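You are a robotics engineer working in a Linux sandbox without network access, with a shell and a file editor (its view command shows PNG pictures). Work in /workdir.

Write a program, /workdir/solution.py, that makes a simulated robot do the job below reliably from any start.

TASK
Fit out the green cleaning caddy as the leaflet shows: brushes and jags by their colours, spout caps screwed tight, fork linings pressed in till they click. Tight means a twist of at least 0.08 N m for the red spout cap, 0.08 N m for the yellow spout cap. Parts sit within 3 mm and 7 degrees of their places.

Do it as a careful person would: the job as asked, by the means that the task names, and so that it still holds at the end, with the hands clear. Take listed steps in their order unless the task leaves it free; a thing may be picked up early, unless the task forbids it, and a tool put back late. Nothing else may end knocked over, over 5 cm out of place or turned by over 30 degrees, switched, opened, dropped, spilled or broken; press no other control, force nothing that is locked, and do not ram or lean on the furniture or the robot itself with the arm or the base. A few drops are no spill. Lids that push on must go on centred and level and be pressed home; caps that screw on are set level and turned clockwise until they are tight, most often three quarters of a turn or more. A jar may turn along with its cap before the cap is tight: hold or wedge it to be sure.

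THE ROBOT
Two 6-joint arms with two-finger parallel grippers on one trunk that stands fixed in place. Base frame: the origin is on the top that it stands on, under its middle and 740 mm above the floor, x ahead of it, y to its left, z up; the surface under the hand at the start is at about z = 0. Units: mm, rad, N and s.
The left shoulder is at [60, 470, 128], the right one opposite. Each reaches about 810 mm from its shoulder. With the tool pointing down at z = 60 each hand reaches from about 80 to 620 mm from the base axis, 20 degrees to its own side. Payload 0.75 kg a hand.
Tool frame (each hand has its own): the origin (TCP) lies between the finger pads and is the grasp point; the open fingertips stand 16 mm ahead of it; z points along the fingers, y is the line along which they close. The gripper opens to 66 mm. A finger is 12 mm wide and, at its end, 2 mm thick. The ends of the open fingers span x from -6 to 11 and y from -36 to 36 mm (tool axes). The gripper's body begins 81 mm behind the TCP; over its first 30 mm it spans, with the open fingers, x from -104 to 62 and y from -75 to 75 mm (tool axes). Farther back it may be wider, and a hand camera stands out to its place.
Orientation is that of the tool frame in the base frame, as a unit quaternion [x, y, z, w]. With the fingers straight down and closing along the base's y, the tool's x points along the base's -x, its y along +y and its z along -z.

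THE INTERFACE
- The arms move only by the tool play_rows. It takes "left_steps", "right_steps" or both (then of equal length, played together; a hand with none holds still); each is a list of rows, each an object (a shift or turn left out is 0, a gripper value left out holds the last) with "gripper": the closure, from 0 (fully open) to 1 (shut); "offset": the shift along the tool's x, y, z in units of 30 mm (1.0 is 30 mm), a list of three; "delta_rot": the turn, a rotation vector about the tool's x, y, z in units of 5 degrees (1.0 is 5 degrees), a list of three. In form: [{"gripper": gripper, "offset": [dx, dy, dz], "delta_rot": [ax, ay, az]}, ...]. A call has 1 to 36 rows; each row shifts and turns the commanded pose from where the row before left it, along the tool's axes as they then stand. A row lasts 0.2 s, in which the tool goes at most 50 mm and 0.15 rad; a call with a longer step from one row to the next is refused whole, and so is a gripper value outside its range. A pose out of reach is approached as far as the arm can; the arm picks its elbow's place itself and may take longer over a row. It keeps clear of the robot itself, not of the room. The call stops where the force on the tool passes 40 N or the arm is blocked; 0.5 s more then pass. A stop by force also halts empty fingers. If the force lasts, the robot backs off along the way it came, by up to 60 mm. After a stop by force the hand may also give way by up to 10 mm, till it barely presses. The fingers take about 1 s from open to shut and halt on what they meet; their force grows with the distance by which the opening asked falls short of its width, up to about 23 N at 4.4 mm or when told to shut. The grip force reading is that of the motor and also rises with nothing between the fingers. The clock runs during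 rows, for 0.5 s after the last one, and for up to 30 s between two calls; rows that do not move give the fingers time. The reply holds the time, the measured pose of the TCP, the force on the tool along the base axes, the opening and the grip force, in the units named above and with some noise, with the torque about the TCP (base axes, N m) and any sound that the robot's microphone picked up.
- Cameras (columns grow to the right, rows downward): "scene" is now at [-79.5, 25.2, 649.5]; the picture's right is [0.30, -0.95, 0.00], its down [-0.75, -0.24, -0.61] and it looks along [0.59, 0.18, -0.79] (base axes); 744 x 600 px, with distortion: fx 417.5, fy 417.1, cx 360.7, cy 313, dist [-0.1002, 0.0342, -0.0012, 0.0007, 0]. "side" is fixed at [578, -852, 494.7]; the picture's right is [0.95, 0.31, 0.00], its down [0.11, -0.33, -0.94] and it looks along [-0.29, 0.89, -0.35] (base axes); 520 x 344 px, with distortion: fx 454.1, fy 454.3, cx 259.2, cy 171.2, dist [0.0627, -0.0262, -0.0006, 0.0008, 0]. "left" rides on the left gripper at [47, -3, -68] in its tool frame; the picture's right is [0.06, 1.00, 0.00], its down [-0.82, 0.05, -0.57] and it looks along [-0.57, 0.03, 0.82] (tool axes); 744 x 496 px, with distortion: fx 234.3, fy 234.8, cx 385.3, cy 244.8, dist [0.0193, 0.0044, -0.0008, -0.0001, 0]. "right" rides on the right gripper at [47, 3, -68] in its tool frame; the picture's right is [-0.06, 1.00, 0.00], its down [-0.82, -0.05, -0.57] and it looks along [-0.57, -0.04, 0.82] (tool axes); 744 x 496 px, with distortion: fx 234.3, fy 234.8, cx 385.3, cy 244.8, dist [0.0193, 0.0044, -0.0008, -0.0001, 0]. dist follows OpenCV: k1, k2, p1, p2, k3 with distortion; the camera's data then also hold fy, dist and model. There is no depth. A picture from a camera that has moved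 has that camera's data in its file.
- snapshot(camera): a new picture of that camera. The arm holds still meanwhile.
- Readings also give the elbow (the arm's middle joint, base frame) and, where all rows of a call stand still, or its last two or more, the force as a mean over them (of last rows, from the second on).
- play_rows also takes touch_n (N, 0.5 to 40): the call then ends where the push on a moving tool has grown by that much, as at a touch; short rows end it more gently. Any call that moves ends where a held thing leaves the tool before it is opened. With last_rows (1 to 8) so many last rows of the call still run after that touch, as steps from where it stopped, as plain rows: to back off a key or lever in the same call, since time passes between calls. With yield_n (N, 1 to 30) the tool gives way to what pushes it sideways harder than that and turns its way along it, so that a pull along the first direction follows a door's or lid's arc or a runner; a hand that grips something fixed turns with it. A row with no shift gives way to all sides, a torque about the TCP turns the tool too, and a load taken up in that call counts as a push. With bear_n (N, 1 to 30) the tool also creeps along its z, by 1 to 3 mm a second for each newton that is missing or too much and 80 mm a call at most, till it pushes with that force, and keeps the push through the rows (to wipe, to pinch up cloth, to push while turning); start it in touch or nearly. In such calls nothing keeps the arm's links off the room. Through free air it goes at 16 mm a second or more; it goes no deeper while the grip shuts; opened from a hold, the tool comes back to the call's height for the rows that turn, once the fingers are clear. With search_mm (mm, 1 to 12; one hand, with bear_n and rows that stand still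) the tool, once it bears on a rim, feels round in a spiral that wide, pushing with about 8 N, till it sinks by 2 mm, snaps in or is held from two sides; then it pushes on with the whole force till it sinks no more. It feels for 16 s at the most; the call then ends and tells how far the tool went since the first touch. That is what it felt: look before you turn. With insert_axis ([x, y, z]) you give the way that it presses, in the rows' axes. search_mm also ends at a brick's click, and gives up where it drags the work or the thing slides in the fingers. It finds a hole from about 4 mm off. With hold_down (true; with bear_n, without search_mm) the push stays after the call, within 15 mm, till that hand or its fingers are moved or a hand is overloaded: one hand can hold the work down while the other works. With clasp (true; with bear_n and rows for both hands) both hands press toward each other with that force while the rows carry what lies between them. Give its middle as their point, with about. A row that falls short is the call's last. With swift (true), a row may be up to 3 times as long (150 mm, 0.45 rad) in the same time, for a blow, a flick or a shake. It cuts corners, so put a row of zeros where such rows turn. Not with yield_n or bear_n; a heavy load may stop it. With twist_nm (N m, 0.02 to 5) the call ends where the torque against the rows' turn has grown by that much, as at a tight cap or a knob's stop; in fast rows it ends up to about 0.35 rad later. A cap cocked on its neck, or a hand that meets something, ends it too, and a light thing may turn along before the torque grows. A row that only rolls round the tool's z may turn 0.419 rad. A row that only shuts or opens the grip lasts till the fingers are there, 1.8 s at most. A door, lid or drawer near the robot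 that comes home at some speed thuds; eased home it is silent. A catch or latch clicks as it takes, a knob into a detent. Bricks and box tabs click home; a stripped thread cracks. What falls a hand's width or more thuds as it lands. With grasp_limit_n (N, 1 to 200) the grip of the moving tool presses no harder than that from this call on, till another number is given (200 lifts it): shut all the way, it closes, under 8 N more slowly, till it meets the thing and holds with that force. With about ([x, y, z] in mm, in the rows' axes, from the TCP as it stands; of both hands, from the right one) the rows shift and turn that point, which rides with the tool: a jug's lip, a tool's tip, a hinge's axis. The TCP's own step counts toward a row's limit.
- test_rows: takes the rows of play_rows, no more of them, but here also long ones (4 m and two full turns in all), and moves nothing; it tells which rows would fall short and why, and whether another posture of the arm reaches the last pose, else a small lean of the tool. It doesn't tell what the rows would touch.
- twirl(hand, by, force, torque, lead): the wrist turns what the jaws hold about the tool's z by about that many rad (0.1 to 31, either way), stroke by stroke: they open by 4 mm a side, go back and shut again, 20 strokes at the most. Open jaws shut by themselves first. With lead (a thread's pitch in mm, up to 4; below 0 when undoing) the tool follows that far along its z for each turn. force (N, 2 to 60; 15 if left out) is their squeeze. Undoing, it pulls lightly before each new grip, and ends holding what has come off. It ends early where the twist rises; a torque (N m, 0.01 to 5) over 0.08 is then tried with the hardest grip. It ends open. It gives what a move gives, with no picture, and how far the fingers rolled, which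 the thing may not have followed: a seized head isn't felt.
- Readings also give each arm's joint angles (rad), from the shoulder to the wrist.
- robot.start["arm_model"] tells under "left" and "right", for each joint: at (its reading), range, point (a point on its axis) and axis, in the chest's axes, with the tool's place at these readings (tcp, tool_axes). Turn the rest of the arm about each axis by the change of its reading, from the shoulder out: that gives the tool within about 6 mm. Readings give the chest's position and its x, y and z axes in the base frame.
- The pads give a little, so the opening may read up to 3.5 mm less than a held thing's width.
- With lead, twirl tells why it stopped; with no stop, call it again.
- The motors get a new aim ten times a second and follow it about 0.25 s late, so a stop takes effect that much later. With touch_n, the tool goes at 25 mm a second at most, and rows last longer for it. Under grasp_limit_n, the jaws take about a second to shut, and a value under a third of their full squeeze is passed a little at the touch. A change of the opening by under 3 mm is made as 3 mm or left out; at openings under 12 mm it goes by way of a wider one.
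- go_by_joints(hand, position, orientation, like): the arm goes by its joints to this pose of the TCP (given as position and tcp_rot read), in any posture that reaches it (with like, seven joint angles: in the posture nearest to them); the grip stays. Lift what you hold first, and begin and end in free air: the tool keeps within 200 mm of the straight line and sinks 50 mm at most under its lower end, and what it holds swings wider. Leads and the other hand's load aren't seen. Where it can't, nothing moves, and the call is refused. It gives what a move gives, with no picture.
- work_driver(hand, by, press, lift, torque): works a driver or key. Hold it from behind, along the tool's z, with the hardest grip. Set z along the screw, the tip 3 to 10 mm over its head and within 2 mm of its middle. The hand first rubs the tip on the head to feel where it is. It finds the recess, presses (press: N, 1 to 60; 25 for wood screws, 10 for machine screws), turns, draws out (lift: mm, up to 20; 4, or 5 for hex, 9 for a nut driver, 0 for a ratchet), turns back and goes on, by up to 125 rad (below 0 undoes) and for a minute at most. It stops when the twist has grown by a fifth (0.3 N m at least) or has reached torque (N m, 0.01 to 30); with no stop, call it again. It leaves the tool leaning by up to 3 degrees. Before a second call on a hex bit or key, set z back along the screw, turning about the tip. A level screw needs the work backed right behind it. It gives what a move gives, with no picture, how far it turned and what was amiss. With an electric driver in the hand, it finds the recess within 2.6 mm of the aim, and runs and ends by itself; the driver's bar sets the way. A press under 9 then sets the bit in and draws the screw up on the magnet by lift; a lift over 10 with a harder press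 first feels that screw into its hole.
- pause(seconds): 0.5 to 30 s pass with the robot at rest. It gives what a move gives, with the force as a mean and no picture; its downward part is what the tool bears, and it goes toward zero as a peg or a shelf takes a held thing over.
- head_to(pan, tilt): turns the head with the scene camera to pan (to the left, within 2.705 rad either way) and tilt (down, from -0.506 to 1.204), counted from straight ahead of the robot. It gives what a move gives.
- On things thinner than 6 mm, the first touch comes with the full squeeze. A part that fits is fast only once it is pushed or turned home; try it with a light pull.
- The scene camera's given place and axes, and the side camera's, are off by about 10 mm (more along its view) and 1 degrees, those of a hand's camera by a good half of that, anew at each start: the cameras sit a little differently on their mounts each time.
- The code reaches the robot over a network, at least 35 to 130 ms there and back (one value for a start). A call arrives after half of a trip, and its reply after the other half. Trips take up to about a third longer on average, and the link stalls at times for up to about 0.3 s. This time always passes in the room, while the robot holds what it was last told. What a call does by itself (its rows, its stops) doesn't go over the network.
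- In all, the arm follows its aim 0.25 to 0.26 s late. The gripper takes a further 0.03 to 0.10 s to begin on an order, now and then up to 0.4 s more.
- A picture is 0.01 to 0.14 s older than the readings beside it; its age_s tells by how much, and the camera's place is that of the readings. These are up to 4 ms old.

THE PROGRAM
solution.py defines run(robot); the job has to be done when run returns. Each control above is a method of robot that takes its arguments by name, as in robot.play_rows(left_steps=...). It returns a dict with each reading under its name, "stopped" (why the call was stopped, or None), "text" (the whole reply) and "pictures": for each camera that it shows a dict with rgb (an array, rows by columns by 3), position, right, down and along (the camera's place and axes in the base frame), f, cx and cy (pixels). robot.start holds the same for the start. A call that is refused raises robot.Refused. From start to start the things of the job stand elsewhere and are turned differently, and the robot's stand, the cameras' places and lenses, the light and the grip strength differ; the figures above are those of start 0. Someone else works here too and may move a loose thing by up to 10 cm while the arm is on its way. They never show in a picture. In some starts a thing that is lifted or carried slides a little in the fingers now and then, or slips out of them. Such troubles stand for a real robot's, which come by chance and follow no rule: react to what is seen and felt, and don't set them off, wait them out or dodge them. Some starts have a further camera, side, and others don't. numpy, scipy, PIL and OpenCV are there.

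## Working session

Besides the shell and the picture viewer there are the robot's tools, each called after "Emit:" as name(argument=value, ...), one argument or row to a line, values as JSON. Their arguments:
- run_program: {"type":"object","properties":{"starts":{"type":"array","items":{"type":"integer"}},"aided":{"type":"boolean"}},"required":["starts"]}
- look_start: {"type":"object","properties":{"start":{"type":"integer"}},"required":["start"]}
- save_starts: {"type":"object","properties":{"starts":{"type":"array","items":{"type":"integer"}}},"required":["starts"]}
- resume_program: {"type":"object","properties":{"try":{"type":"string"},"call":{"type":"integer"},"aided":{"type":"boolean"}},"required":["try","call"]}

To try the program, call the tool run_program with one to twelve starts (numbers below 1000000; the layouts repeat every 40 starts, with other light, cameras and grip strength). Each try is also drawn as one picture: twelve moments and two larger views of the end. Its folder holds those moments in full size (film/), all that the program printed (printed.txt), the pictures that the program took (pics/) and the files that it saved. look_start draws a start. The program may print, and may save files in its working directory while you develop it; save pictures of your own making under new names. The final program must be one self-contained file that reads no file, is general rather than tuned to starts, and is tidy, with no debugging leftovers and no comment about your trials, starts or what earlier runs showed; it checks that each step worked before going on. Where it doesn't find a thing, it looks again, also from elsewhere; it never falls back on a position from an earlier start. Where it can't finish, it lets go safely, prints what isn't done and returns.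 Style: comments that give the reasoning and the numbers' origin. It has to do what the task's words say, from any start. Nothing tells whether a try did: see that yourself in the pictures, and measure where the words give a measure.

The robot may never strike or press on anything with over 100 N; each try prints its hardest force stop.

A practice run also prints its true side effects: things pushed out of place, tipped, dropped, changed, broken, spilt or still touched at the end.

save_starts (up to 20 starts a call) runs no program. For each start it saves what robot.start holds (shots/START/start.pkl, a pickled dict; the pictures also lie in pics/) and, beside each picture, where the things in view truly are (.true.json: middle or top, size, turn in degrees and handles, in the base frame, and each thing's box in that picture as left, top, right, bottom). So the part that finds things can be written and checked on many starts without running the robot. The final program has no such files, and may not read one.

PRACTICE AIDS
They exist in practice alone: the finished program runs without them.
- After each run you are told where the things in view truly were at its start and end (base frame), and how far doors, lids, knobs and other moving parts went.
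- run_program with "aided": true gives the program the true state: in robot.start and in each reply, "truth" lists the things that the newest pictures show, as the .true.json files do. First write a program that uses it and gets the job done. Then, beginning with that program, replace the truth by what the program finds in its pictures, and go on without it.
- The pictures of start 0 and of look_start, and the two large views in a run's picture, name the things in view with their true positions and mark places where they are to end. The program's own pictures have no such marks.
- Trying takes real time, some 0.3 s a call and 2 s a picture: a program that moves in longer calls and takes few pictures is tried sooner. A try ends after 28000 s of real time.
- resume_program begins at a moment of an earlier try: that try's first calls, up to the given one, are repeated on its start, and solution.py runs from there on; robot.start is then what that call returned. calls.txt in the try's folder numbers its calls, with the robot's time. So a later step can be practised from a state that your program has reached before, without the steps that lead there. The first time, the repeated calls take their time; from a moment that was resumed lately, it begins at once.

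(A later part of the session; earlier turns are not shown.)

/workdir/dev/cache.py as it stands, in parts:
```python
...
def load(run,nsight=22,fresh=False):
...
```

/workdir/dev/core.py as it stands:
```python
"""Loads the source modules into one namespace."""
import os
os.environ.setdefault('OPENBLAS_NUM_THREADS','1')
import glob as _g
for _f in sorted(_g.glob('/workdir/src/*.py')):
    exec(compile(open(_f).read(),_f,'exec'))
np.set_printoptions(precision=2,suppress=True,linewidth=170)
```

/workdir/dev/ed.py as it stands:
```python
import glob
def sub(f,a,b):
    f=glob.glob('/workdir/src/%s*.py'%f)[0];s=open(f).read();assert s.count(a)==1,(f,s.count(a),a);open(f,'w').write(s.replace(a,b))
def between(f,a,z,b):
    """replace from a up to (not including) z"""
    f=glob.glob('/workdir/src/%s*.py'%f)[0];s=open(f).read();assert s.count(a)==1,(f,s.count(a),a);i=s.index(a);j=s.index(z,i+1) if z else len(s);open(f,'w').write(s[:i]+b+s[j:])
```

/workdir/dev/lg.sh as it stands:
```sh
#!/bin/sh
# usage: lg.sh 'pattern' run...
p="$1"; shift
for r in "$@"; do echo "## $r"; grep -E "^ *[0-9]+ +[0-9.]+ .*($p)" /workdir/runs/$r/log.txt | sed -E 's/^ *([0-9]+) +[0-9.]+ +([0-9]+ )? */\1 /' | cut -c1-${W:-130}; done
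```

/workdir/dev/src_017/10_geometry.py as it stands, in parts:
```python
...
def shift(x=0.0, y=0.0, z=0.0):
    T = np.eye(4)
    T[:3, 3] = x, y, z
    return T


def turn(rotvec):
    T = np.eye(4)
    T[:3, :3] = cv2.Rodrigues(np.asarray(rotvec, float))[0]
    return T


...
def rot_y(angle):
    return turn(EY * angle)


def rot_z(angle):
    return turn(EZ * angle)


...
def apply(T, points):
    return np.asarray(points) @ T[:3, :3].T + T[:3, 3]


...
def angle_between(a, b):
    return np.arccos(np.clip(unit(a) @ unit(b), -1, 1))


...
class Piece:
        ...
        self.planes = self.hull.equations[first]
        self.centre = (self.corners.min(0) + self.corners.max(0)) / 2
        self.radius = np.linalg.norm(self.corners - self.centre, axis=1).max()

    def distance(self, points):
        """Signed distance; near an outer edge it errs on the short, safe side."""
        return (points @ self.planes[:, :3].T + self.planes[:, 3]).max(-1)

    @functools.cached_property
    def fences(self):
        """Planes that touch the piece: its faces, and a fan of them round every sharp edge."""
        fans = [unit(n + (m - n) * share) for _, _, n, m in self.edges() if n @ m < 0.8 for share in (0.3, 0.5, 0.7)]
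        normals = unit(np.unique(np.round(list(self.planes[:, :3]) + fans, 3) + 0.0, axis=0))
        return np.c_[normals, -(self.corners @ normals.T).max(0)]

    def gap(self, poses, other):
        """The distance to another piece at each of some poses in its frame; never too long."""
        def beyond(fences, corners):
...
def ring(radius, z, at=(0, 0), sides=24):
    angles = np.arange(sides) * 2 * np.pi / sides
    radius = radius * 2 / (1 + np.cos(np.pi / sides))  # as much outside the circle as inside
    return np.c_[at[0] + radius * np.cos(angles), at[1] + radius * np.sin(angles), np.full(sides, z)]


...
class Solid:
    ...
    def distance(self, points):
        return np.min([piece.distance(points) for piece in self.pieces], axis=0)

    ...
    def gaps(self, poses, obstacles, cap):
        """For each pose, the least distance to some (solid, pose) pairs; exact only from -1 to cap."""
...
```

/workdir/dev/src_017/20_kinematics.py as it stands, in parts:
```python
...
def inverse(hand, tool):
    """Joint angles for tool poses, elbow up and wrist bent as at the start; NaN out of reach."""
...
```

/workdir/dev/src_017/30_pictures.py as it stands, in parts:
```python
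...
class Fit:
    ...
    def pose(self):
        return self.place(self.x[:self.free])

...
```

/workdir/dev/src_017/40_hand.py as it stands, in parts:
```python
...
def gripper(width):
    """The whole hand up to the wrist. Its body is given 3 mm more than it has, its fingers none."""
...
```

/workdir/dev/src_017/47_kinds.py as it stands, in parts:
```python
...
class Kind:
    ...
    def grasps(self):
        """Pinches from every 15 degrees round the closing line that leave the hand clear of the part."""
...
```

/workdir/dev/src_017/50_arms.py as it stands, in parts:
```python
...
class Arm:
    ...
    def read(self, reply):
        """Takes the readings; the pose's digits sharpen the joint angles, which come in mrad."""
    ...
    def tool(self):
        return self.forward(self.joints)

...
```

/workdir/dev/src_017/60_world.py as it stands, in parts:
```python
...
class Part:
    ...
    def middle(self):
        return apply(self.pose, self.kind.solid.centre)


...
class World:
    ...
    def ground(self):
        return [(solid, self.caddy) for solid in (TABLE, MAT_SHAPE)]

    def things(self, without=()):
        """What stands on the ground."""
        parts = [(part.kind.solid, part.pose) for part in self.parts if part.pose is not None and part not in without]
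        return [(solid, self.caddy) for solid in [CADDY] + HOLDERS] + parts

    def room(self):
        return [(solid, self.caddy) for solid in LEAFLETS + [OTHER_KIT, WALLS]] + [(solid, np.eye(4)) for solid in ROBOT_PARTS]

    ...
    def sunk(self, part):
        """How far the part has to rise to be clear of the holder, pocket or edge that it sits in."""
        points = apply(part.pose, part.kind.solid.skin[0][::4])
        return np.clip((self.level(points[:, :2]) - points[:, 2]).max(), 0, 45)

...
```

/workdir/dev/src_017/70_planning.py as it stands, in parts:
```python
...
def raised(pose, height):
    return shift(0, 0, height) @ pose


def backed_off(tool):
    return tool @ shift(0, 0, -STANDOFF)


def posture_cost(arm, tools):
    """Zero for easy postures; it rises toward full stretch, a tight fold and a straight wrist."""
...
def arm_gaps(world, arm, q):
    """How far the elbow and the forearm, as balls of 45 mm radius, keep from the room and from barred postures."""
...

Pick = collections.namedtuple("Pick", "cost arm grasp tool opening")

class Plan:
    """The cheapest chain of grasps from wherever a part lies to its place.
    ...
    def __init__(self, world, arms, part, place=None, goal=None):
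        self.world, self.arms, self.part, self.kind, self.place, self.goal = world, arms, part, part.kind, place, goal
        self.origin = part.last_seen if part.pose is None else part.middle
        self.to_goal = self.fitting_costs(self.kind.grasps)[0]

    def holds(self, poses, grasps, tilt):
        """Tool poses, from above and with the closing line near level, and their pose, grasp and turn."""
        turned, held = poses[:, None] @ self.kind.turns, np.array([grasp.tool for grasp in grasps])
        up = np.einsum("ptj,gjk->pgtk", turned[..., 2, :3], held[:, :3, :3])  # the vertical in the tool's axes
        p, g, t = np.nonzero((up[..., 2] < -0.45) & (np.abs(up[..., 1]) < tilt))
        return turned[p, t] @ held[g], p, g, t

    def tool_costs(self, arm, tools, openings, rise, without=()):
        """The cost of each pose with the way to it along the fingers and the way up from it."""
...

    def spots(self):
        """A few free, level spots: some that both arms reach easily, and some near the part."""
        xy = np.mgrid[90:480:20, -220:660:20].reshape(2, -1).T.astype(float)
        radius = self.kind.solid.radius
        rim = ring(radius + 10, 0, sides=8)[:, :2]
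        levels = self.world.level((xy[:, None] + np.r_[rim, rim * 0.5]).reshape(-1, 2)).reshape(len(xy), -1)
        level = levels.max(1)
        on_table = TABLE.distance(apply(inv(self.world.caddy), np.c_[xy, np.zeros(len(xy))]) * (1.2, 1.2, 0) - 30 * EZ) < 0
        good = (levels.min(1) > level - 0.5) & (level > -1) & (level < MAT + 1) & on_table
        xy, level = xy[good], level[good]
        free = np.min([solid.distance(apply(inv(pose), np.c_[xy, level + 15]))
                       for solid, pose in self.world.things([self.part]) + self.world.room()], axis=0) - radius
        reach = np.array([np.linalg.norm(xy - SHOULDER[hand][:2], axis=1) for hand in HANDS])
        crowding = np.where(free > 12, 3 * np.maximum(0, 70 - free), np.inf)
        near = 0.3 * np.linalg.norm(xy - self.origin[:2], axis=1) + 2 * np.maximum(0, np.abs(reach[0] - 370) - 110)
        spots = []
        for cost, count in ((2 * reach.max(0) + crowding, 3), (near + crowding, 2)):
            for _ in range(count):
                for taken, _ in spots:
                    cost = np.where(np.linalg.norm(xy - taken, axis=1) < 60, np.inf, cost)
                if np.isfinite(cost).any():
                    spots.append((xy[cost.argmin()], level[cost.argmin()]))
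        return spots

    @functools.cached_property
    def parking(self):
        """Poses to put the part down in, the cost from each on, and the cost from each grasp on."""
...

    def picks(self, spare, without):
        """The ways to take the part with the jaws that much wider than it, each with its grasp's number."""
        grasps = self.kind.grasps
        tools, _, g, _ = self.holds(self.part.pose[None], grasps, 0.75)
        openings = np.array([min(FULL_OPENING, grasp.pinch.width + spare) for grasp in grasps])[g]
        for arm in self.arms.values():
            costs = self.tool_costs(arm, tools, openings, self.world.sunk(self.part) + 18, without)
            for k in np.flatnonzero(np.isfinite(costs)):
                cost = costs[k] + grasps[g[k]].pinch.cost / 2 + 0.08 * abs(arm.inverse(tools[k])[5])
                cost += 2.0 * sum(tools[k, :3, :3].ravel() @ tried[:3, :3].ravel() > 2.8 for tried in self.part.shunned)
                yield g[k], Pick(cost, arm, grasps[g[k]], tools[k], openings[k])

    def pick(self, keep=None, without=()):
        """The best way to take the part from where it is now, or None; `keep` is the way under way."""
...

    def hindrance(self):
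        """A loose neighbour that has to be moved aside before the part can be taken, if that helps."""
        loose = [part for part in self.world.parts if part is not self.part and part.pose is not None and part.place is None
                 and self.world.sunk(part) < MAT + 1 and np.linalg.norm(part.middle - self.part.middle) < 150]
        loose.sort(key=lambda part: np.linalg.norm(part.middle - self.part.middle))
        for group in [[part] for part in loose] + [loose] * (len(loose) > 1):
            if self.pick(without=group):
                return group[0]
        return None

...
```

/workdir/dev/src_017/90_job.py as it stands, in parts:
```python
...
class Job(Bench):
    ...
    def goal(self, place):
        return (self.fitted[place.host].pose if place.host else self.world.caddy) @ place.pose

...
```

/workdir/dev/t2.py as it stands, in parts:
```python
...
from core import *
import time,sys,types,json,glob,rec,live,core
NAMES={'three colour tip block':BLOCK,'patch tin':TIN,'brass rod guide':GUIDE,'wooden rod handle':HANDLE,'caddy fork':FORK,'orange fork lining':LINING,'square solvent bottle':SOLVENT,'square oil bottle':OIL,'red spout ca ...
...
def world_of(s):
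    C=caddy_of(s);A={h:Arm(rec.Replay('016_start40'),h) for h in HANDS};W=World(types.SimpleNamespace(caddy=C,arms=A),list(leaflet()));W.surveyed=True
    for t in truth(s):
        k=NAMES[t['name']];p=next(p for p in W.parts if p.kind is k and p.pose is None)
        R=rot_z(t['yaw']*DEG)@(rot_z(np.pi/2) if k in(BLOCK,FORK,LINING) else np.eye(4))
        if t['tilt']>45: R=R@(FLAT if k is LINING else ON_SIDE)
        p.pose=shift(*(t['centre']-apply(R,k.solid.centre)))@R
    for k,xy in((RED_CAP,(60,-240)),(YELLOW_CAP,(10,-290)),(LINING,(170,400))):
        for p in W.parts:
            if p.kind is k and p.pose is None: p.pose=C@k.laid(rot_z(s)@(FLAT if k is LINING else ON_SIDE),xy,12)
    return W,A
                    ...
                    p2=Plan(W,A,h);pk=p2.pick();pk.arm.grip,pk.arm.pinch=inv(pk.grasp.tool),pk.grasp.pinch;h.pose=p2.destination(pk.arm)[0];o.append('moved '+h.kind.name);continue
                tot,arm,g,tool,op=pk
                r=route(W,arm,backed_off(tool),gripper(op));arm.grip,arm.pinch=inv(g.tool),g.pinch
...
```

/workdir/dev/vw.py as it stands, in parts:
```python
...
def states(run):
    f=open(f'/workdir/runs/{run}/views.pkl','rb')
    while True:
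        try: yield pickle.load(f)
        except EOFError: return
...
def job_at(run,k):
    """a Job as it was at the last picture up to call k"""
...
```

```bash
cd /workdir/dev; cat > p2.py <<'E'
from vw import *
from core import *
import sys
def why(job,part,spare=9,top=8):
    W=job.world;plan=Plan(W,job.arms,part);grasps=part.kind.grasps
    tools,_,g,_=plan.holds(part.pose[None],grasps,0.75)
    op=np.array([min(66,x.pinch.width+spare) for x in grasps])[g]
    for arm in job.arms.values():
        pc=posture_cost(arm,np.array([tools,backed_off(tools),raised(tools,W.sunk(part)+18)])).max(0);ok=np.flatnonzero(np.isfinite(pc))
        print(arm.hand,len(tools),'posture ok',len(ok),'sunk',W.sunk(part))
        rows=[]
        for k in ok:
            obs=[('ground',W.ground(),3.5)]+[('thing%d'%i,[t],1) for i,t in enumerate(W.things([part]))]+[('room%d'%i,[t],1) for i,t in enumerate(W.room())]
            G=[(min(gripper(op[k]).gaps(np.array([tools[k]] if n=='ground' else [tools[k],backed_off(tools[k]),raised(tools[k],18)]),o,12))+b,n) for n,o,b in obs]+[(arm_gaps(W,arm,arm.inverse(tools[k:k+1]))[0],'arm')]
            G.sort();rows.append((G[0][0],'%s z%d lean %d pc%.1f'%(grasps[g[k]].pinch.axis.round(1),grasps[g[k]].pinch.point[2],np.degrees(angle_between(tools[k,:3,2],-EZ)),pc[k]),[(round(a,1),n) for a,n in G[:2]]))
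        for r in sorted(rows,key=lambda r:-r[0])[:top]: print('  ',*r[1:])
if __name__=='__main__':
  for a in sys.argv[1:]:
    s,k,name=a.split(':');job=job_at('017_start'+s,int(k))
    for part in [p for p in job.world.parts if p.kind.name==name and not p.place and p.pose is not None]:
        print('==',a,part.middle.round(),part.pose[:3,2].round(2));why(job,part,top=4)
E
W=150 ./lg.sh "can't be gripped" 017_start1 017_start2 017_start3 017_start4 017_start5 017_start7 017_start9 | awk '{k=$0; gsub(/[0-9]/,"",k); if(k!=p) print; p=k}' | head -30
```

```text
## 017_start1
74 SETBACK the tip block can't be gripped where it lies
229 SETBACK the oil bottle can't be gripped where it lies
700 SETBACK the tip block can't be gripped where it lies
700 SETBACK the oil bottle can't be gripped where it lies
## 017_start2
644 SETBACK the yellow cap can't be gripped where it lies
## 017_start3
429 SETBACK the solvent bottle can't be gripped where it lies
433 SETBACK the oil bottle can't be gripped where it lies
924 SETBACK the solvent bottle can't be gripped where it lies
924 SETBACK the oil bottle can't be gripped where it lies
## 017_start4
737 SETBACK the yellow cap can't be gripped where it lies
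## 017_start5
1068 SETBACK the fork lining can't be gripped where it lies
## 017_start7
440 SETBACK the oil bottle can't be gripped where it lies
## 017_start9
633 SETBACK the yellow cap can't be gripped where it lies
```

```bash
cd /workdir/dev; python3 p2.py "1:74:tip block" "1:229:oil bottle" "2:644:yellow cap" "3:429:solvent bottle" "3:433:oil bottle" "4:737:yellow cap" "5:1068:fork lining" "7:440:oil bottle" "9:633:yellow cap" 2>&1 | cut -c1-170
```

```text
Traceback (most recent call last):
  File "/workdir/dev/p2.py", line 19, in <module>
    s,k,name=a.split(':');job=job_at('017_start'+s,int(k))
                              ~~~~~~^^^^^^^^^^^^^^^^^^^^^^
  File "/workdir/dev/vw.py", line 26, in job_at
    d=[d for d in states(run) if d['k']<=k][-1];r=rec.Replay(run);r.n=d['k'];r.truth=d['truth'];core.ROBOT[0]=r;core.load_truth(int(run.split('start')[1]))
      ~~~~~~~~~~~~~~~~~~~~~~~~~~~~~~~~~~~~~^^^^
IndexError: list index out of range
```

```bash
cd /workdir/dev; python3 - <<'E'
s=open('vw.py').read()
s=s.replace("d=[d for d in states(run) if d['k']<=k][-1];","S=list(states(run));d=([d for d in S if d['k']<=k] or S[:1])[-1];")
open('vw.py','w').write(s)
E
python3 p2.py "1:74:tip block" "1:229:oil bottle" "2:644:yellow cap" "3:429:solvent bottle" "3:433:oil bottle" "4:737:yellow cap" "5:1068:fork lining" "7:440:oil bottle" "9:633:yellow cap" 2>&1 | cut -c1-170
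```

```text
== 1:74:tip block [269. 583.  30.] [ 0.   -0.01  1.  ]
left 72 posture ok 50 sunk 2.1469377827056864
   [1. 0. 0.] z32 lean 0 pc0.0 [(np.float64(-0.5), 'room3'), (np.float64(13.0), 'room0')]
   [1. 0. 0.] z32 lean 15 pc0.0 [(np.float64(-0.9), 'room3'), (np.float64(12.5), 'arm')]
   [1. 0. 0.] z20 lean 15 pc0.0 [(np.float64(-1.0), 'room3'), (np.float64(12.5), 'arm')]
   [1. 0. 0.] z32 lean 45 pc0.0 [(np.float64(-1.7), 'room3'), (np.float64(2.9), 'arm')]
right 72 posture ok 0 sunk 2.1469377827056864
== 1:229:oil bottle [ 608. -122.   16.] [ 0.96  0.29 -0.02]
left 72 posture ok 0 sunk 1.0916440743392677
right 72 posture ok 27 sunk 1.0916440743392677
   [0. 1. 0.] z12 lean 13 pc0.4 [(np.float64(13.0), 'room0'), (np.float64(13.0), 'room1')]
   [0. 1. 0.] z12 lean 13 pc0.6 [(np.float64(13.0), 'room0'), (np.float64(13.0), 'room1')]
   [0. 1. 0.] z33 lean 13 pc1.4 [(np.float64(12.8), 'ground'), (np.float64(13.0), 'room0')]
   [0. 1. 0.] z12 lean 28 pc0.0 [(np.float64(12.3), 'ground'), (np.float64(13.0), 'room0')]
== 2:644:yellow cap [ 337. -223.   25.] [ 0.62 -0.78  0.01]
left 110 posture ok 5 sunk 0.334547929001733
   [0. 1. 0.] z10 lean 47 pc0.7 [(np.float64(3.5), 'ground'), (np.float64(13.0), 'room0')]
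   [0. 1. 0.] z10 lean 52 pc0.8 [(np.float64(-0.5), 'ground'), (np.float64(13.0), 'room0')]
   [0. 1. 0.] z10 lean 60 pc0.6 [(np.float64(-1.3), 'ground'), (np.float64(13.0), 'room0')]
   [0. 1. 0.] z10 lean 60 pc0.7 [(np.float64(-2.3), 'ground'), (np.float64(13.0), 'room0')]
right 110 posture ok 97 sunk 0.334547929001733
   [0. 1. 0.] z10 lean 15 pc0.0 [(np.float64(9.4), 'ground'), (np.float64(13.0), 'room0')]
   [0. 1. 0.] z10 lean 15 pc0.0 [(np.float64(9.3), 'ground'), (np.float64(13.0), 'room0')]
   [0. 1. 0.] z10 lean 30 pc0.0 [(np.float64(8.9), 'ground'), (np.float64(13.0), 'room0')]
   [0. 1. 0.] z10 lean 30 pc0.0 [(np.float64(8.6), 'ground'), (np.float64(13.0), 'room0')]
== 3:429:solvent bottle [ 98. 163.  23.] [-0.96  0.29 -0.03]
left 72 posture ok 26 sunk 0.0
   [0. 1. 0.] z36 lean 43 pc0.0 [(np.float64(13.0), 'room0'), (np.float64(13.0), 'room1')]
   [0. 1. 0.] z36 lean 28 pc0.0 [(np.float64(13.0), 'room0'), (np.float64(13.0), 'room1')]
   [0. 1. 0.] z54 lean 43 pc0.0 [(np.float64(13.0), 'room0'), (np.float64(13.0), 'room1')]
   [0. 1. 0.] z54 lean 28 pc0.0 [(np.float64(13.0), 'room0'), (np.float64(13.0), 'room1')]
right 72 posture ok 0 sunk 0.0
== 3:433:oil bottle [568. -47.  15.] [ 0.91 -0.42 -0.02]
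left 72 posture ok 12 sunk 1.9433329774877812
   [0. 1. 0.] z12 lean 43 pc0.1 [(np.float64(6.1), 'room0'), (np.float64(11.0), 'ground')]
   [0. 1. 0.] z12 lean 58 pc0.5 [(np.float64(1.9), 'ground'), (np.float64(5.5), 'room0')]
   [0. 1. 0.] z33 lean 43 pc0.8 [(np.float64(0.1), 'room0'), (np.float64(10.8), 'ground')]
   [0. 1. 0.] z33 lean 43 pc0.7 [(np.float64(-3.5), 'ground'), (np.float64(0.5), 'room0')]
right 72 posture ok 0 sunk 1.9433329774877812
== 4:737:yellow cap [ 363. -162.   25.] [-0.09 -1.    0.  ]
left 110 posture ok 18 sunk 0.5123067315131529
   [0. 1. 0.] z10 lean 45 pc0.2 [(np.float64(8.2), 'ground'), (np.float64(13.0), 'room0')]
   [0. 1. 0.] z10 lean 33 pc0.4 [(np.float64(3.6), 'thing0'), (np.float64(3.7), 'ground')]
   [0. 1. 0.] z10 lean 33 pc0.6 [(np.float64(3.4), 'ground'), (np.float64(13.0), 'room0')]
   [0. 1. 0.] z10 lean 47 pc1.3 [(np.float64(3.3), 'ground'), (np.float64(13.0), 'room0')]
right 110 posture ok 74 sunk 0.5123067315131529
   [0. 1. 0.] z10 lean 15 pc0.0 [(np.float64(9.2), 'ground'), (np.float64(13.0), 'room0')]
   [0. 1. 0.] z10 lean 15 pc0.0 [(np.float64(9.1), 'ground'), (np.float64(13.0), 'room0')]
   [0. 1. 0.] z10 lean 30 pc0.0 [(np.float64(8.4), 'ground'), (np.float64(13.0), 'room0')]
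   [0. 1. 0.] z10 lean 30 pc0.0 [(np.float64(8.3), 'thing0'), (np.float64(8.6), 'ground')]
== 5:1068:fork lining [473. 589.  25.] [ 0.92 -0.38 -0.01]
left 36 posture ok 30 sunk 0.0
   [1. 0. 0.] z21 lean 15 pc0.0 [(np.float64(-2.0), 'room3'), (np.float64(9.1), 'ground')]
   [1. 0. 0.] z21 lean 15 pc0.0 [(np.float64(-3.4), 'room3'), (np.float64(8.9), 'ground')]
   [1. 0. 0.] z32 lean 0 pc0.0 [(np.float64(-3.5), 'room3'), (np.float64(10.0), 'ground')]
   [1. 0. 0.] z32 lean 0 pc0.0 [(np.float64(-5.0), 'room3'), (np.float64(10.0), 'ground')]
right 36 posture ok 0 sunk 0.0
== 5:1068:fork lining [310. 348. 140.] [-0.04  0.01  1.  ]
left 54 posture ok 50 sunk 28.02009168307083
   [0. 1. 0.] z14 lean 2 pc0.0 [(np.float64(9.3), 'thing18'), (np.float64(13.0), 'room0')]
   [0. 1. 0.] z14 lean 2 pc0.0 [(np.float64(9.3), 'thing18'), (np.float64(13.0), 'room0')]
   [0. 1. 0.] z14 lean 12 pc0.0 [(np.float64(9.3), 'thing18'), (np.float64(13.0), 'room0')]
   [0. 1. 0.] z14 lean 17 pc0.0 [(np.float64(9.3), 'thing18'), (np.float64(13.0), 'room0')]
right 54 posture ok 0 sunk 28.02009168307083
== 7:440:oil bottle [ 580. -129.   17.] [ 0.96 -0.26 -0.02]
left 72 posture ok 0 sunk 0.23630620740812702
right 72 posture ok 28 sunk 0.23630620740812702
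   [0. 1. 0.] z33 lean 13 pc0.8 [(np.float64(13.0), 'room0'), (np.float64(13.0), 'room1')]
   [0. 1. 0.] z33 lean 28 pc0.0 [(np.float64(13.0), 'room0'), (np.float64(13.0), 'room1')]
   [0. 1. 0.] z33 lean 13 pc1.0 [(np.float64(13.0), 'room0'), (np.float64(13.0), 'room1')]
   [0. 1. 0.] z12 lean 13 pc0.4 [(np.float64(13.0), 'room0'), (np.float64(13.0), 'room1')]
== 9:633:yellow cap [ 353. -161.   26.] [-0.09 -1.    0.01]
left 110 posture ok 19 sunk 0.0
   [0. 1. 0.] z10 lean 45 pc0.0 [(np.float64(9.3), 'ground'), (np.float64(13.0), 'room0')]
   [0. 1. 0.] z10 lean 30 pc1.4 [(np.float64(5.0), 'thing0'), (np.float64(9.7), 'ground')]
   [0. 1. 0.] z10 lean 33 pc0.4 [(np.float64(4.5), 'ground'), (np.float64(13.0), 'room0')]
   [0. 1. 0.] z10 lean 47 pc0.5 [(np.float64(4.4), 'ground'), (np.float64(13.0), 'room0')]
right 110 posture ok 76 sunk 0.0
   [0. 1. 0.] z10 lean 0 pc0.0 [(np.float64(11.4), 'ground'), (np.float64(11.9), 'thing16')]
   [0. 1. 0.] z10 lean 15 pc0.0 [(np.float64(10.3), 'ground'), (np.float64(13.0), 'room0')]
   [0. 1. 0.] z10 lean 15 pc0.0 [(np.float64(10.2), 'ground'), (np.float64(13.0), 'room0')]
   [0. 1. 0.] z10 lean 0 pc0.0 [(np.float64(9.9), 'thing16'), (np.float64(11.4), 'ground')]
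```

```bash
cd /workdir/dev; cat > p3.py <<'E'
from vw import *
from core import *
import sys
for a in sys.argv[1:]:
    s,k,name=a.split(':');job=job_at('017_start'+s,int(k));W=job.world;pl=job.PL[name]
    part=[p for p in W.parts if p.kind is pl.kind and not p.place][0]
    plan=Plan(W,job.arms,part,pl,job.goal(pl))
    print(a,'to_goal',np.sort(plan.to_goal)[:4].round(1),np.isfinite(plan.to_goal).sum(),'spots',[(x.tolist(),l) for x,l in plan.spots()],'values',np.sort(plan.parking[1])[:3].round(1),[np.isfinite(v).sum() for v in plan.parking[2].values()])
    print('   ',[(p.kind.name,p.middle.round().tolist(),p.pose[2,2].round(3)) for p in W.parts if p.pose is not None and np.linalg.norm(p.middle-job.goal(pl)[:3,3])<110 and ('bottle' in p.kind.name or 'cap' in p.kind.name)])
E
python3 p3.py "1:229:oil bottle" "2:644:yellow cap" "3:429:solvent bottle" "3:433:oil bottle" "4:737:yellow cap"  "7:440:oil bottle" "9:633:yellow cap" 2>&1 | sed 's/np.float64//g' | cut -c1-330
```

```text
1:229:oil bottle to_goal [0.2 0.5 0.9 1. ] 18 spots [([130.0, 0.0], (-0.0)), ([130.0, -60.0], (-0.0)), ([130.0, 60.0], (-0.0)), ([110.0, 140.0], (-0.0)), ([110.0, 200.0], (-0.0))] values [4.1 4.1 4.1] [np.int64(44), np.int64(32)]
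    [('solvent bottle', [352.0, 156.0, 59.0], (1.0))]
2:644:yellow cap to_goal [0.3 0.5 0.9 1. ] 8 spots [([150.0, 0.0], (-0.0)), ([150.0, -60.0], (-0.0)), ([130.0, 60.0], (-0.0)), ([130.0, 120.0], (-0.0)), ([130.0, 180.0], (-0.0))] values [5.  5.  5.8] [np.int64(13), np.int64(12)]
    [('solvent bottle', [344.0, 147.0, 58.0], (1.0)), ('oil bottle', [275.0, 86.0, 57.0], (1.0)), ('red cap', [343.0, 147.0, 116.0], (0.997))]
3:429:solvent bottle to_goal [0.2 0.5 0.6 0.9] 25 spots [([130.0, 0.0], (-0.0)), ([130.0, -60.0], (-0.0)), ([130.0, 60.0], (-0.0)), ([90.0, 160.0], (-0.0)), ([110.0, 220.0], (-0.0))] values [4.1 4.1 4.1] [np.int64(46), np.int64(28)]
    []
3:433:oil bottle to_goal [0.2 0.5 0.9 1. ] 20 spots [([130.0, 0.0], (-0.0)), ([130.0, -60.0], (-0.0)), ([270.0, 0.0], (12.0)), ([130.0, 60.0], (-0.0)), ([130.0, 280.0], (-0.0))] values [3.8 3.8 3.8] [np.int64(79), np.int64(83)]
    []
4:737:yellow cap to_goal [0.3 0.5 0.9 1. ] 8 spots [([150.0, 0.0], (-0.0)), ([150.0, -60.0], (-0.0)), ([130.0, 60.0], (-0.0)), ([130.0, 120.0], (-0.0)), ([130.0, 180.0], (-0.0))] values [5. 5. 5.] [np.int64(13), np.int64(12)]
    [('solvent bottle', [345.0, 154.0, 58.0], (1.0)), ('oil bottle', [275.0, 91.0, 57.0], (0.999)), ('red cap', [344.0, 152.0, 115.0], (0.998))]
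7:440:oil bottle to_goal [0.2 0.5 0.9 1. ] 18 spots [([130.0, 0.0], (-0.0)), ([130.0, -60.0], (-0.0)), ([130.0, 60.0], (-0.0)), ([110.0, 140.0], (-0.0)), ([110.0, 200.0], (-0.0))] values [4.1 4.1 4.1] [np.int64(45), np.int64(32)]
    [('solvent bottle', [341.0, 153.0, 62.0], (1.0))]
9:633:yellow cap to_goal [0.3 0.5 0.9 1. ] 7 spots [([150.0, 0.0], (-0.0)), ([150.0, -60.0], (-0.0)), ([130.0, 60.0], (-0.0)), ([130.0, 120.0], (-0.0)), ([130.0, 180.0], (-0.0))] values [5.  5.  5.5] [np.int64(13), np.int64(12)]
    [('solvent bottle', [349.0, 151.0, 58.0], (1.0)), ('oil bottle', [278.0, 89.0, 56.0], (1.0)), ('red cap', [347.0, 148.0, 116.0], (1.0))]
```

```bash
cd /workdir/dev; cat >> p3.py <<'E'
    pk=plan.pick();print('   pick',pk and (pk.arm.hand,round(pk.cost,1)))
    for k,p in sorted(plan.picks(9,()),key=lambda x:x[1].cost)[:3]: print('     ',k,p.arm.hand,round(p.cost,1),plan.to_goal[k],plan.parking[2][p.arm.hand][k])
E
python3 p3.py "1:229:oil bottle" "2:644:yellow cap" "3:429:solvent bottle" "3:433:oil bottle" "4:737:yellow cap"  "7:440:oil bottle" "9:633:yellow cap" 2>&1 | sed 's/np.float64//g' | grep -v "^    \[" | cut -c1-60;  W=170 ./lg.sh "." 017_start9 | grep -B8 -A3 "^633 SETBACK" | head -40
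```

```text
1:229:oil bottle to_goal [0.2 0.5 0.9 1. ] 18 spots [([130.0
   pick None
      16 right 0.2 inf inf
      40 right 0.3 inf inf
      32 right 0.7 inf inf
2:644:yellow cap to_goal [0.3 0.5 0.9 1. ] 8 spots [([150.0,
   pick None
      7 right 0.3 inf inf
      17 right 0.4 inf inf
      8 right 0.5 inf inf
3:429:solvent bottle to_goal [0.2 0.5 0.6 0.9] 25 spots [([1
   pick None
      16 left 0.3 inf inf
      40 left 0.4 inf inf
      15 left 0.5 inf inf
3:433:oil bottle to_goal [0.2 0.5 0.9 1. ] 20 spots [([130.0
   pick ('left', (16.7))
      63 left 2.5 inf 13.430235067097058
4:737:yellow cap to_goal [0.3 0.5 0.9 1. ] 8 spots [([150.0,
   pick None
      7 right 0.3 inf inf
      17 right 0.5 inf inf
      8 right 0.6 inf inf
7:440:oil bottle to_goal [0.2 0.5 0.9 1. ] 18 spots [([130.0
   pick None
      16 right 0.2 inf inf
      8 right 0.3 inf inf
      32 right 0.4 inf inf
9:633:yellow cap to_goal [0.3 0.5 0.9 1. ] 7 spots [([150.0,
   pick None
      6 right 0.1 inf inf
      7 right 0.2 inf inf
      18 right 0.3 inf inf
608 host 0.91 33 [-0.08 -0.75  0.03] [ 0.28 -0.04  0.29]
613 twirl 4.99 3 [0.7 -0.9 -5.9 | -0.0 -0.7 -105.1] [0.12, 0.03, 0.02] 59.6 
618 twirl 4.99 3 [0.5 -1.3 -1.9 | -0.1 0.2 -105.3] [0.04, 0.03, -0.01] 41.2 
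624 STOP twirl the twist at the wrist rose to the torque asked for
624 twirl 1.96 3 [2.1 1.4 -0.6 | 0.4 0.6 -99.7] [-0.04, -0.04, -0.04] 39.5 
630 STOP twirl the twist at the wrist rose to the torque asked for
630 twirl 0.09 2 [0.2 0.4 0.7 | 0.2 0.0 -13.0] [-0.03, 0.0, 0.0] 40.3 
633 ===== yellow cap
633 SETBACK the yellow cap can't be gripped where it lies
633 SETBACK the yellow cap can't be gripped where it lies
633 SETBACK the yellow cap can't be gripped where it lies
633 SETBACK the yellow cap can't be gripped where it lies
633 SETBACK the yellow cap can't be gripped where it lies
633 ===== rod handle
633 pick rod handle left 4.7 (408.7,-197.4,92.6 t60.1 a-71 y-71.5) (0, 0, 69) 46.0
637 trim 0.00 0 [0. 0. 0.] [0. 0. 0.] 0.00
```

```bash
cd /workdir/dev; cat > p4.py <<'E'
from t2 import *
W,A=world_of(0)
fan=np.array([turn(rot_z(k*np.pi/4)[:3,0]*lean*DEG)@DOWN for k in range(8) for lean in (15,40,60)])
ys=np.arange(-220,700,60)
for h in HANDS:
    print(h,'   ',' '.join('%4d'%y for y in ys))
    for x in range(90,520,40):
        print('%8d'%x,' '.join('%4.0f'%(100*np.exp(-posture_cost(A[h],shift(x,y,35)@fan)).mean()) for y in ys))
E
python3 p4.py
```

```text
left     -220 -160 -100  -40   20   80  140  200  260  320  380  440  500  560  620  680
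      90    0    0    4   12   17   17   20   21   25   22   14   10   13   25   45   60
     130    0    4    8   17   17   29   33   38   33   30   25   23   24   35   50   65
     170    0    7    8   19   28   38   43   51   48   49   40   35   36   44   57   72
     210    0    5   16   28   37   48   58   70   65   59   54   48   49   56   69   78
     250    3    6   20   32   51   67   68   71   73   70   65   60   60   65   75   82
     290    2    6   20   38   53   64   74   82   83   81   74   72   72   74   81   86
     330    2   10   17   34   54   66   79   88   89   86   84   80   80   84   86   89
     370    0   10   13   33   48   69   78   88   86   88   87   86   86   87   88   86
     410    0    5   12   26   42   65   72   83   82   79   89   90   90   89   79   82
     450    0    2   10   20   31   55   66   75   82   83   82   88   88   82   83   82
     490    0    0    4   16   25   35   57   68   74   81   82   83   83   82   81   74
right     -220 -160 -100  -40   20   80  140  200  260  320  380  440  500  560  620  680
      90   28   19   17   17   12    6    4    0    0    0    0    0    0    0    0    0
     130   37   33   33   17   17   11    4    3    0    0    0    0    0    0    0    0
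     170   48   43   42   33   25    8    8    0    0    0    0    0    0    0    0    0
     210   69   70   48   43   33   16   12    0    0    0    0    0    0    0    0    0
     250   71   72   65   58   38   22   12    5    1    0    0    0    0    0    0    0
     290   82   79   66   55   44   27    7    4    0    0    0    0    0    0    0    0
     330   87   88   72   60   39   26   11    3    0    0    0    0    0    0    0    0
     370   88   79   72   61   39   19   13    4    0    0    0    0    0    0    0    0
     410   83   74   67   49   31   16   10    0    0    0    0    0    0    0    0    0
     450   76   69   61   35   23   13    2    0    0    0    0    0    0    0    0    0
     490   69   61   43   28   18    7    0    0    0    0    0    0    0    0    0    0
```

```bash
cd /workdir/dev; cat > e.py <<'E'
from ed import *
between('70','    def spots(self):','    @functools.cached_property\n    def parking','''    def spots(self):
        """A few free, level spots with room round them: some that suit both arms, and some for each alone."""
        xy = np.mgrid[110:490:20, -300:660:20].reshape(2, -1).T.astype(float)
        radius = self.kind.solid.radius
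        rim = ring(radius + 10, 0, sides=8)[:, :2]
        levels = self.world.level((xy[:, None] + np.r_[rim, rim * 0.5]).reshape(-1, 2)).reshape(len(xy), -1)
        level = levels.max(1)
        free = np.min([solid.distance(apply(inv(pose), np.c_[xy, level.clip(0) + 15]))
                       for solid, pose in self.world.things([self.part]) + self.world.room()], axis=0) - radius
        good = (levels.min(1) > level - 0.5) & (level > -1) & (level < MAT + 1) & (free > 12)
        xy, level, room = xy[good], level[good], np.minimum(free[good] + 40, 130)
        fan = np.array([turn(rot_z(k * np.pi / 4)[:3, 0] * lean * DEG) @ DOWN for k in range(8) for lean in (15, 40, 60)])
        tools = np.array([shift(*spot, 35) for spot in xy]).reshape(-1, 1, 4, 4) @ fan
        left, right = (np.exp(-posture_cost(self.arms[hand], tools)).mean(1) for hand in HANDS)
        spots = []
        for worth, count in ((left * right * room, 4), (left * room, 3), (right * room, 1)):
            for _ in range(count):
                for taken, _ in spots:
                    worth = np.where(np.linalg.norm(xy - taken, axis=1) < 55, 0, worth)
                if worth.any():
                    spots.append((xy[worth.argmax()], level[worth.argmax()]))
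        return spots

''')
sub('70',"        self.origin = part.last_seen if part.pose is None else part.middle\n","")
between('70','    def picks(self, spare, without):','    def hindrance','''    def picks(self, spare, skew, without):
        """The ways to take the part with the jaws that much wider than it, each with its grasp's number.

        With a skew, the jaws come at it out of square by that angle, and turn it as they shut.
        """
        grasps = self.kind.grasps
        tools, _, g, _ = self.holds(self.part.pose[None], grasps, 0.75)
        skews = np.array([turn(skew * rot_y(k * np.pi / 4)[:3, 0]) for k in range(8 if skew else 1)])
        pads = np.array([shift(*grasp.pinch.pad) for grasp in grasps])[g, None]
        tools, g = (tools[:, None] @ pads @ skews @ np.linalg.inv(pads)).reshape(-1, 4, 4), np.repeat(g, len(skews))
        openings = np.array([min(FULL_OPENING, grasp.pinch.width + spare) for grasp in grasps])[g]
        itself = [(self.kind.solid, self.part.pose)]
        for arm in self.arms.values():
            costs = self.tool_costs(arm, tools, openings, self.world.sunk(self.part) + 18, without)
            for k in np.flatnonzero(np.isfinite(costs)):
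                if not skew or gripper(openings[k]).gaps(np.array([tools[k], tools[k] @ shift(0, 0, -15)]), itself, 3).min() > 2:
                    cost = costs[k] + grasps[g[k]].pinch.cost / 2 + 0.08 * abs(arm.inverse(tools[k])[5])
                    cost += 2.0 * sum(tools[k, :3, :3].ravel() @ tried[:3, :3].ravel() > 2.8 for tried in self.part.shunned)
                    yield g[k], Pick(cost, arm, grasps[g[k]], tools[k], openings[k], skew)

    def pick(self, keep=None, without=()):
        """The best way to take the part from where it is now, or None; `keep` is the way under way."""
        best, best_cost = None, np.inf
        # Where it is tight the jaws open less, and in a corner they come askew.
        for spare, skew, extra in ((self.kind.spare, 0, 0), (9, 0, 0.8), (22, 10 * DEG, 5), (22, 18 * DEG, 7), (30, 28 * DEG, 10)):
            if best_cost < extra + self.to_goal.min():
                break
            for k, pick in sorted(self.picks(spare, skew, without), key=lambda pair: pair[1].cost + self.to_goal[pair[0]]):
                cost = pick.cost + extra - 1.0 * (keep is not None and pick.tool[:3, :3].ravel() @ keep.tool[:3, :3].ravel() > 2.95)
                onward = self.to_goal[k] if pick.arm.hand == "left" else np.inf
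                if self.place is None or min(cost + onward, best_cost) > cost + self.EXTRA_MOVE + self.to_goal.min():
                    onward = self.parking[2][pick.arm.hand][k]
                if cost + onward < best_cost:
                    best, best_cost = pick, cost + onward
        return best and best._replace(cost=best_cost)

''')
sub('70','"cost arm grasp tool opening")','"cost arm grasp tool opening skew")')
E
python3 e.py; sed -i 's/tot,arm,g,tool,op=pk/tot,arm,g,tool,op,sk=pk/; s/c%.1f z%d'"'"'%(arm.hand\[0\],desc(tool),desc(dest@g.tool),tot,g.pinch.point\[2\])/c%.1f z%d s%d'"'"'%(arm.hand[0],desc(tool),desc(dest@g.tool),tot,g.pinch.point[2],round(sk\/DEG))/' t2.py; python3 p3.py "1:74:tip block" "1:229:oil bottle" "2:644:yellow cap" "3:429:solvent bottle" "3:433:oil bottle" "4:737:yellow cap"  "7:440:oil bottle" "9:633:yellow cap" 2>&1 | sed 's/np.float64//g' | grep -v "^    \[" | cut -c1-260
```

```text
1:74:tip block to_goal [1.5 1.5 2.4 2.4] 18 spots [([110.0, 160.0], (-0.0)), ([110.0, -80.0], (-0.0)), ([110.0, -160.0], (-0.0)), ([110.0, 80.0], (-0.0)), ([290.0, 480.0], (12.0)), ([110.0, 240.0], (-0.0)), ([110.0, -260.0], (-0.0))] values [5.1 5.1 5.1] [np.i
   pick ('left', (14.0))
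Traceback (most recent call last):
  File "/workdir/dev/p3.py", line 11, in <module>
    for k,p in sorted(plan.picks(9,()),key=lambda x:x[1].cost)[:3]: print('     ',k,p.arm.hand,round(p.cost,1),plan.to_goal[k],plan.parking[2][p.arm.hand][k])
                      ~~~~~~~~~~^^^^^^
TypeError: Plan.picks() missing 1 required positional argument: 'without'
```

```bash
cd /workdir/dev; sed -i 's/plan.picks(9,())/plan.picks(9,0,())/' p3.py; python3 - <<'E'
s=open('t2.py').read()
s=s.replace("        if t['tilt']>45: R=R@(FLAT if k is LINING else ON_SIDE)\n","        if t['tilt']>45: R=rot_z((t['yaw']+24.5+90)*DEG)@FLAT if k is LINING else rot_z((t['yaw']+90+float(os.environ.get('DY',0)))*DEG)@ON_SIDE\n")
s=s.replace("import time,sys,","import os,time,sys,")
s=s.replace("(LINING,(170,400))","(LINING,(175,385))")
open('t2.py','w').write(s)
E
(python3 t2.py $(seq 0 19) > /tmp/t2a.txt 2>&1 &) ; time python3 t2.py $(seq 20 39) > /tmp/t2b.txt 2>&1; sleep 30; cat /tmp/t2a.txt /tmp/t2b.txt | grep "FAIL\| s[1-9]\|Error" | cut -c1-200; wc -l /tmp/t2?.txt
```

```text
13 left lining FAIL no grasp 0.1s
17 left lining l(510,596,32 t34)>(249,-97,34 t30) c18.4 z21 s18 | r(251,-104,33 t45)>(259,-100,37 t44) c5.4 z21 s0 | l(250,-100,36 t14)>(310,352,144 t14) c0.5 z14 s0 5.0s
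22 left lining FAIL no grasp 0.1s
28 right lining l(326,682,33 t16)>(323,640,33 t14) c14.7 z21 s10 | l(334,640,33 t45)>(278,622,37 t44) c5.0 z21 s0 | l(270,617,36 t0)>(313,128,144 t0) c0.2 z14 s0 3.2s
30 left lining l(481,580,35 t30)>(249,-97,34 t30) c16.6 z21 s10 | r(251,-104,33 t45)>(259,-100,37 t44) c5.4 z21 s0 | l(250,-100,36 t14)>(310,352,144 t14) c0.5 z14 s0 4.9s
38 solvent bottle FAIL no grasp 0.1s
  24 /tmp/t2a.txt
  19 /tmp/t2b.txt
  43 total
real	7m21.203s
user	7m14.480s
sys	0m0.599s
```

```bash
cd /workdir/dev; cat /tmp/t2a.txt /tmp/t2b.txt | grep -v "FAIL\| s[1-9]\|Error" | sed 's/ s0//g' | cut -c1-190 | head -24; cat > p5.py <<'E'
from t2 import *
import p2
for s,name in((13,'left lining'),(22,'left lining'),(38,'solvent bottle')):
    W,A=world_of(s);done={}
    for pl in W.places:
        part=next(p for p in W.parts if p.kind is pl.kind and p.place is None);goal=(done[pl.host].pose if pl.host else W.caddy)@pl.pose
        if pl.name==name: break
        part.pose=goal;part.place=pl;done[pl.name]=part
    for part in [p for p in W.parts if p.kind is pl.kind]:
        print(s,name,apply(inv(W.caddy),part.middle).round(),part.pose[:3,2].round(2));p2.why(types.SimpleNamespace(world=W,arms=A),part,top=3)
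E
python3 p5.py | sed 's/np.float64//g'
```

```text
1 oil bottle r(598,-138,27 t30)>(438,-104,39 t30) c9.7 z33 | l(417,-92,38 t45)>(274,532,66 t44) c4.9 z49 | l(272,541,71 t0)>(283,88,77 t0) c0.4 z49 4.8s
1 left lining l(486,569,35 t0)>(286,478,34 t0) c9.9 z21 | l(296,483,31 t29)>(256,538,40 t59) c5.7 z21 | l(249,537,36 t0)>(313,352,144 t0) c0.7 z14 3.5s
1 right lining l(385,558,35 t0)>(286,541,34 t0) c9.2 z21 | l(293,537,33 t45)>(297,484,37 t44) c5.5 z21 | l(288,482,36 t0)>(307,28,144 t0) c0.5 z14 3.3s
2 left lining l(513,558,32 t14)>(249,-99,34 t14) c10.0 z21 | r(251,-104,33 t45)>(259,-100,37 t44) c5.4 z21 | l(250,-100,36 t14)>(310,352,144 t14) c0.5 z14 5.3s
3 left lining l(409,636,32 t29)>(304,-74,31 t29) c10.4 z21 | r(313,-83,33 t45)>(297,-24,37 t44) c5.4 z21 | l(288,-22,36 t0)>(313,402,144 t0) c0.1 z14 3.7s
4 left lining l(478,567,33 t14)>(304,-78,33 t14) c9.9 z21 | r(314,-81,33 t45)>(259,-100,37 t44) c5.4 z21 | l(250,-100,36 t14)>(310,352,144 t14) c0.5 z14 5.5s
4 right lining l(365,555,35 t0)>(286,541,34 t0) c9.2 z21 | l(293,537,33 t45)>(297,484,37 t44) c5.5 z21 | l(288,482,36 t0)>(307,28,144 t0) c0.5 z14 3.4s
5 right lining l(331,595,34 t45)>(295,538,33 t45) c14.5 z21 | l(293,539,34 t0)>(286,541,34 t0) c9.3 z21 | l(293,537,33 t45)>(297,484,37 t44) c5.5 z21 | l(288,482,36 t0)>(307,28,144 t0) c0.5 
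7 oil bottle r(591,-135,27 t30)>(277,-178,39 t30) c9.4 z49 | r(286,-175,36 t29)>(133,93,57 t59) c5.1 z49 | l(129,99,60 t14)>(280,88,78 t14) c0.8 z49 5.1s
7 left lining l(457,600,32 t29)>(361,-80,31 t29) c12.3 z21 | r(376,-80,31 t29)>(257,-100,40 t59) c6.8 z21 | l(250,-100,36 t14)>(310,352,144 t14) c0.5 z14 4.5s
7 right lining l(369,533,35 t0)>(286,541,34 t0) c9.2 z21 | l(293,537,33 t45)>(297,484,37 t44) c5.5 z21 | l(288,482,36 t0)>(307,28,144 t0) c0.5 z14 3.7s
8 left lining l(476,644,32 t29)>(304,-74,31 t29) c9.8 z21 | r(313,-83,33 t45)>(297,-24,37 t44) c5.4 z21 | l(288,-22,36 t0)>(313,402,144 t0) c0.1 z14 3.3s
10 left lining l(495,562,33 t14)>(274,498,33 t14) c9.8 z21 | l(284,496,33 t45)>(417,555,48 t44) c5.7 z32 | l(408,557,36 t0)>(313,352,144 t0) c0.3 z14 3.8s
10 right lining l(335,593,32 t29)>(361,-80,31 t29) c12.2 z21 | r(376,-80,31 t29)>(257,-100,40 t59) c6.8 z21 | l(250,-100,36 t14)>(310,28,144 t14) c0.5 z14 5.3s
11 right lining l(365,593,32 t29)>(361,-80,31 t29) c12.3 z21 | r(376,-80,31 t29)>(257,-100,40 t59) c6.8 z21 | l(250,-100,36 t14)>(310,28,144 t14) c0.5 z14 5.1s
12 solvent bottle r(589,-7,32 t60)>(393,-69,41 t60) c16.5 z12 | r(444,-56,44 t0)>(415,-56,44 t0) c6.6 z54 | l(409,-54,38 t44)>(348,195,81 t45) c1.9 z54 7.3s
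12 left lining l(487,617,35 t0)>(287,-17,34 t0) c8.6 z21 | r(293,-23,33 t45)>(297,-24,37 t44) c4.9 z21 | l(288,-22,36 t0)>(313,402,144 t0) c0.1 z14 3.3s
14 right lining l(400,691,32 t29)>(337,4,31 t29) c11.0 z21 | r(314,-8,31 t29)>(276,-23,51 t59) c5.5 z32 | l(268,-22,36 t0)>(313,128,144 t0) c0.1 z14 4.5s
15 left lining l(479,562,35 t14)>(309,459,34 t14) c11.7 z21 | l(316,461,31 t29)>(256,463,40 t59) c5.8 z21 | l(248,462,36 t0)>(313,352,144 t0) c0.9 z14 3.7s
16 left lining l(475,555,35 t0)>(307,457,34 t0) c10.3 z21 | l(322,472,31 t29)>(256,556,51 t59) c5.8 z32 | l(248,557,36 t0)>(313,352,144 t0) c0.7 z14 4.2s
16 right lining l(350,550,35 t0)>(286,541,34 t0) c9.2 z21 | l(293,537,33 t45)>(297,484,37 t44) c5.5 z21 | l(288,482,36 t0)>(307,28,144 t0) c0.5 z14 3.7s
17 right lining l(372,556,35 t0)>(286,541,34 t0) c9.2 z21 | l(293,537,33 t45)>(297,484,37 t44) c5.5 z21 | l(288,482,36 t0)>(307,28,144 t0) c0.5 z14 3.7s
18 left lining l(480,516,33 t14)>(304,416,33 t14) c10.3 z21 | l(316,423,31 t29)>(255,494,40 t59) c5.8 z21 | l(247,497,36 t0)>(313,302,144 t0) c0.9 z14 2.8s
20 left lining l(436,659,35 t0)>(266,-21,34 t0) c10.6 z21 | l(273,-17,33 t45)>(337,4,37 t44) c5.2 z21 | l(331,-2,36 t0)>(313,452,144 t0) c0.1 z14 3.9s
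13 left lining [179. 402.  25.] [ 1.   -0.08  0.  ]
left 36 posture ok 20 sunk 0.0
   [1. 0. 0.] z32 lean 29 pc0.5 [((-2.8), 'room3'), ((8.8), 'ground')]
   [1. 0. 0.] z32 lean 30 pc0.3 [((-3.1), 'room3'), ((8.6), 'ground')]
   [1. 0. 0.] z21 lean 29 pc0.1 [((-3.7), 'room3'), ((8.8), 'ground')]
right 36 posture ok 0 sunk 0.0
13 left lining [119. 375.  25.] [0.99 0.11 0.  ]
left 36 posture ok 9 sunk 0.0
   [1. 0. 0.] z21 lean 14 pc0.0 [((0.9), 'room3'), ((9.2), 'thing3')]
   [1. 0. 0.] z32 lean 14 pc0.0 [((-0.4), 'room3'), ((9.3), 'ground')]
   [1. 0. 0.] z21 lean 0 pc0.0 [((-1.5), 'room3'), ((10.5), 'ground')]
right 36 posture ok 0 sunk 0.0
22 left lining [183. 408.  25.] [0.98 0.18 0.  ]
left 36 posture ok 10 sunk 0.0
   [1. 0. 0.] z21 lean 30 pc0.9 [((-8.3), 'room3'), ((8.6), 'ground')]
   [1. 0. 0.] z32 lean 30 pc0.8 [((-10.3), 'room3'), ((9.3), 'ground')]
   [1. 0. 0.] z21 lean 14 pc0.0 [((-11.2), 'room3'), ((9.3), 'ground')]
right 36 posture ok 0 sunk 0.0
22 left lining [103. 408.  25.] [-0.06 -1.    0.  ]
left 36 posture ok 36 sunk 0.0
   [1. 0. 0.] z32 lean 14 pc0.0 [((9.4), 'ground'), ((13.0), 'room0')]
   [1. 0. 0.] z21 lean 29 pc0.0 [((8.8), 'ground'), ((13.0), 'room0')]
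   [1. 0. 0.] z32 lean 29 pc0.0 [((8.8), 'ground'), ((13.0), 'room0')]
right 36 posture ok 0 sunk 0.0
38 solvent bottle [ 276. -213.   25.] [1. 0. 0.]
left 72 posture ok 24 sunk 0.0
   [0. 1. 0.] z36 lean 60 pc0.0 [((-21.5), 'room0'), ((-0.1), 'ground')]
   [0. 1. 0.] z54 lean 60 pc0.0 [((-23.5), 'room0'), ((-0.1), 'ground')]
   [0. 1. 0.] z54 lean 59 pc0.0 [((-25.2), 'thing14'), ((-24.2), 'ground')]
right 72 posture ok 0 sunk 0.0
```

```bash
cd /workdir; ls shots/38/pics; python3 - <<'E'
import cv2,numpy as np
ims=[]
for s in (38,12):
    a=cv2.imread(f'shots/{s}/pics/000_scene.png');h,w=a.shape[:2]
    import json
    T=json.load(open(f'shots/{s}/pics/000_scene.true.json'))['things']
    t=[t for t in T if 'solvent' in t['name']];print(t)
    b=t[0]['box'] if t else (450,250,500,300);cx,cy=(b[0]+b[2])//2,(b[1]+b[3])//2
    ims.append(cv2.resize(a[int(cy)-75:int(cy)+75,int(cx)-100:int(cx)+100],None,fx=3,fy=3,interpolation=cv2.INTER_CUBIC))
cv2.imwrite('pics/a.png',np.hstack(ims))
E
```

```text
000_left.json
000_left.png
000_left.true.json
000_right.json
000_right.png
000_right.true.json
000_scene.json
000_scene.png
000_scene.true.json
000_side.json
000_side.png
000_side.true.json
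[{'name': 'square solvent bottle', 'centre': [586.0, 77.0, 25.0], 'size': [44.0, 44.0, 86.0], 'yaw': -90.0, 'tilt': 87, 'foot_top_z': [0.0, 50.0], 'box': [493, 259, 523, 297]}]
[{'name': 'square solvent bottle', 'centre': [595.0, 30.0, 25.0], 'size': [44.0, 44.0, 86.0], 'yaw': -9.0, 'tilt': 86, 'foot_top_z': [0.0, 50.0], 'box': [473, 264, 498, 291]}]
```

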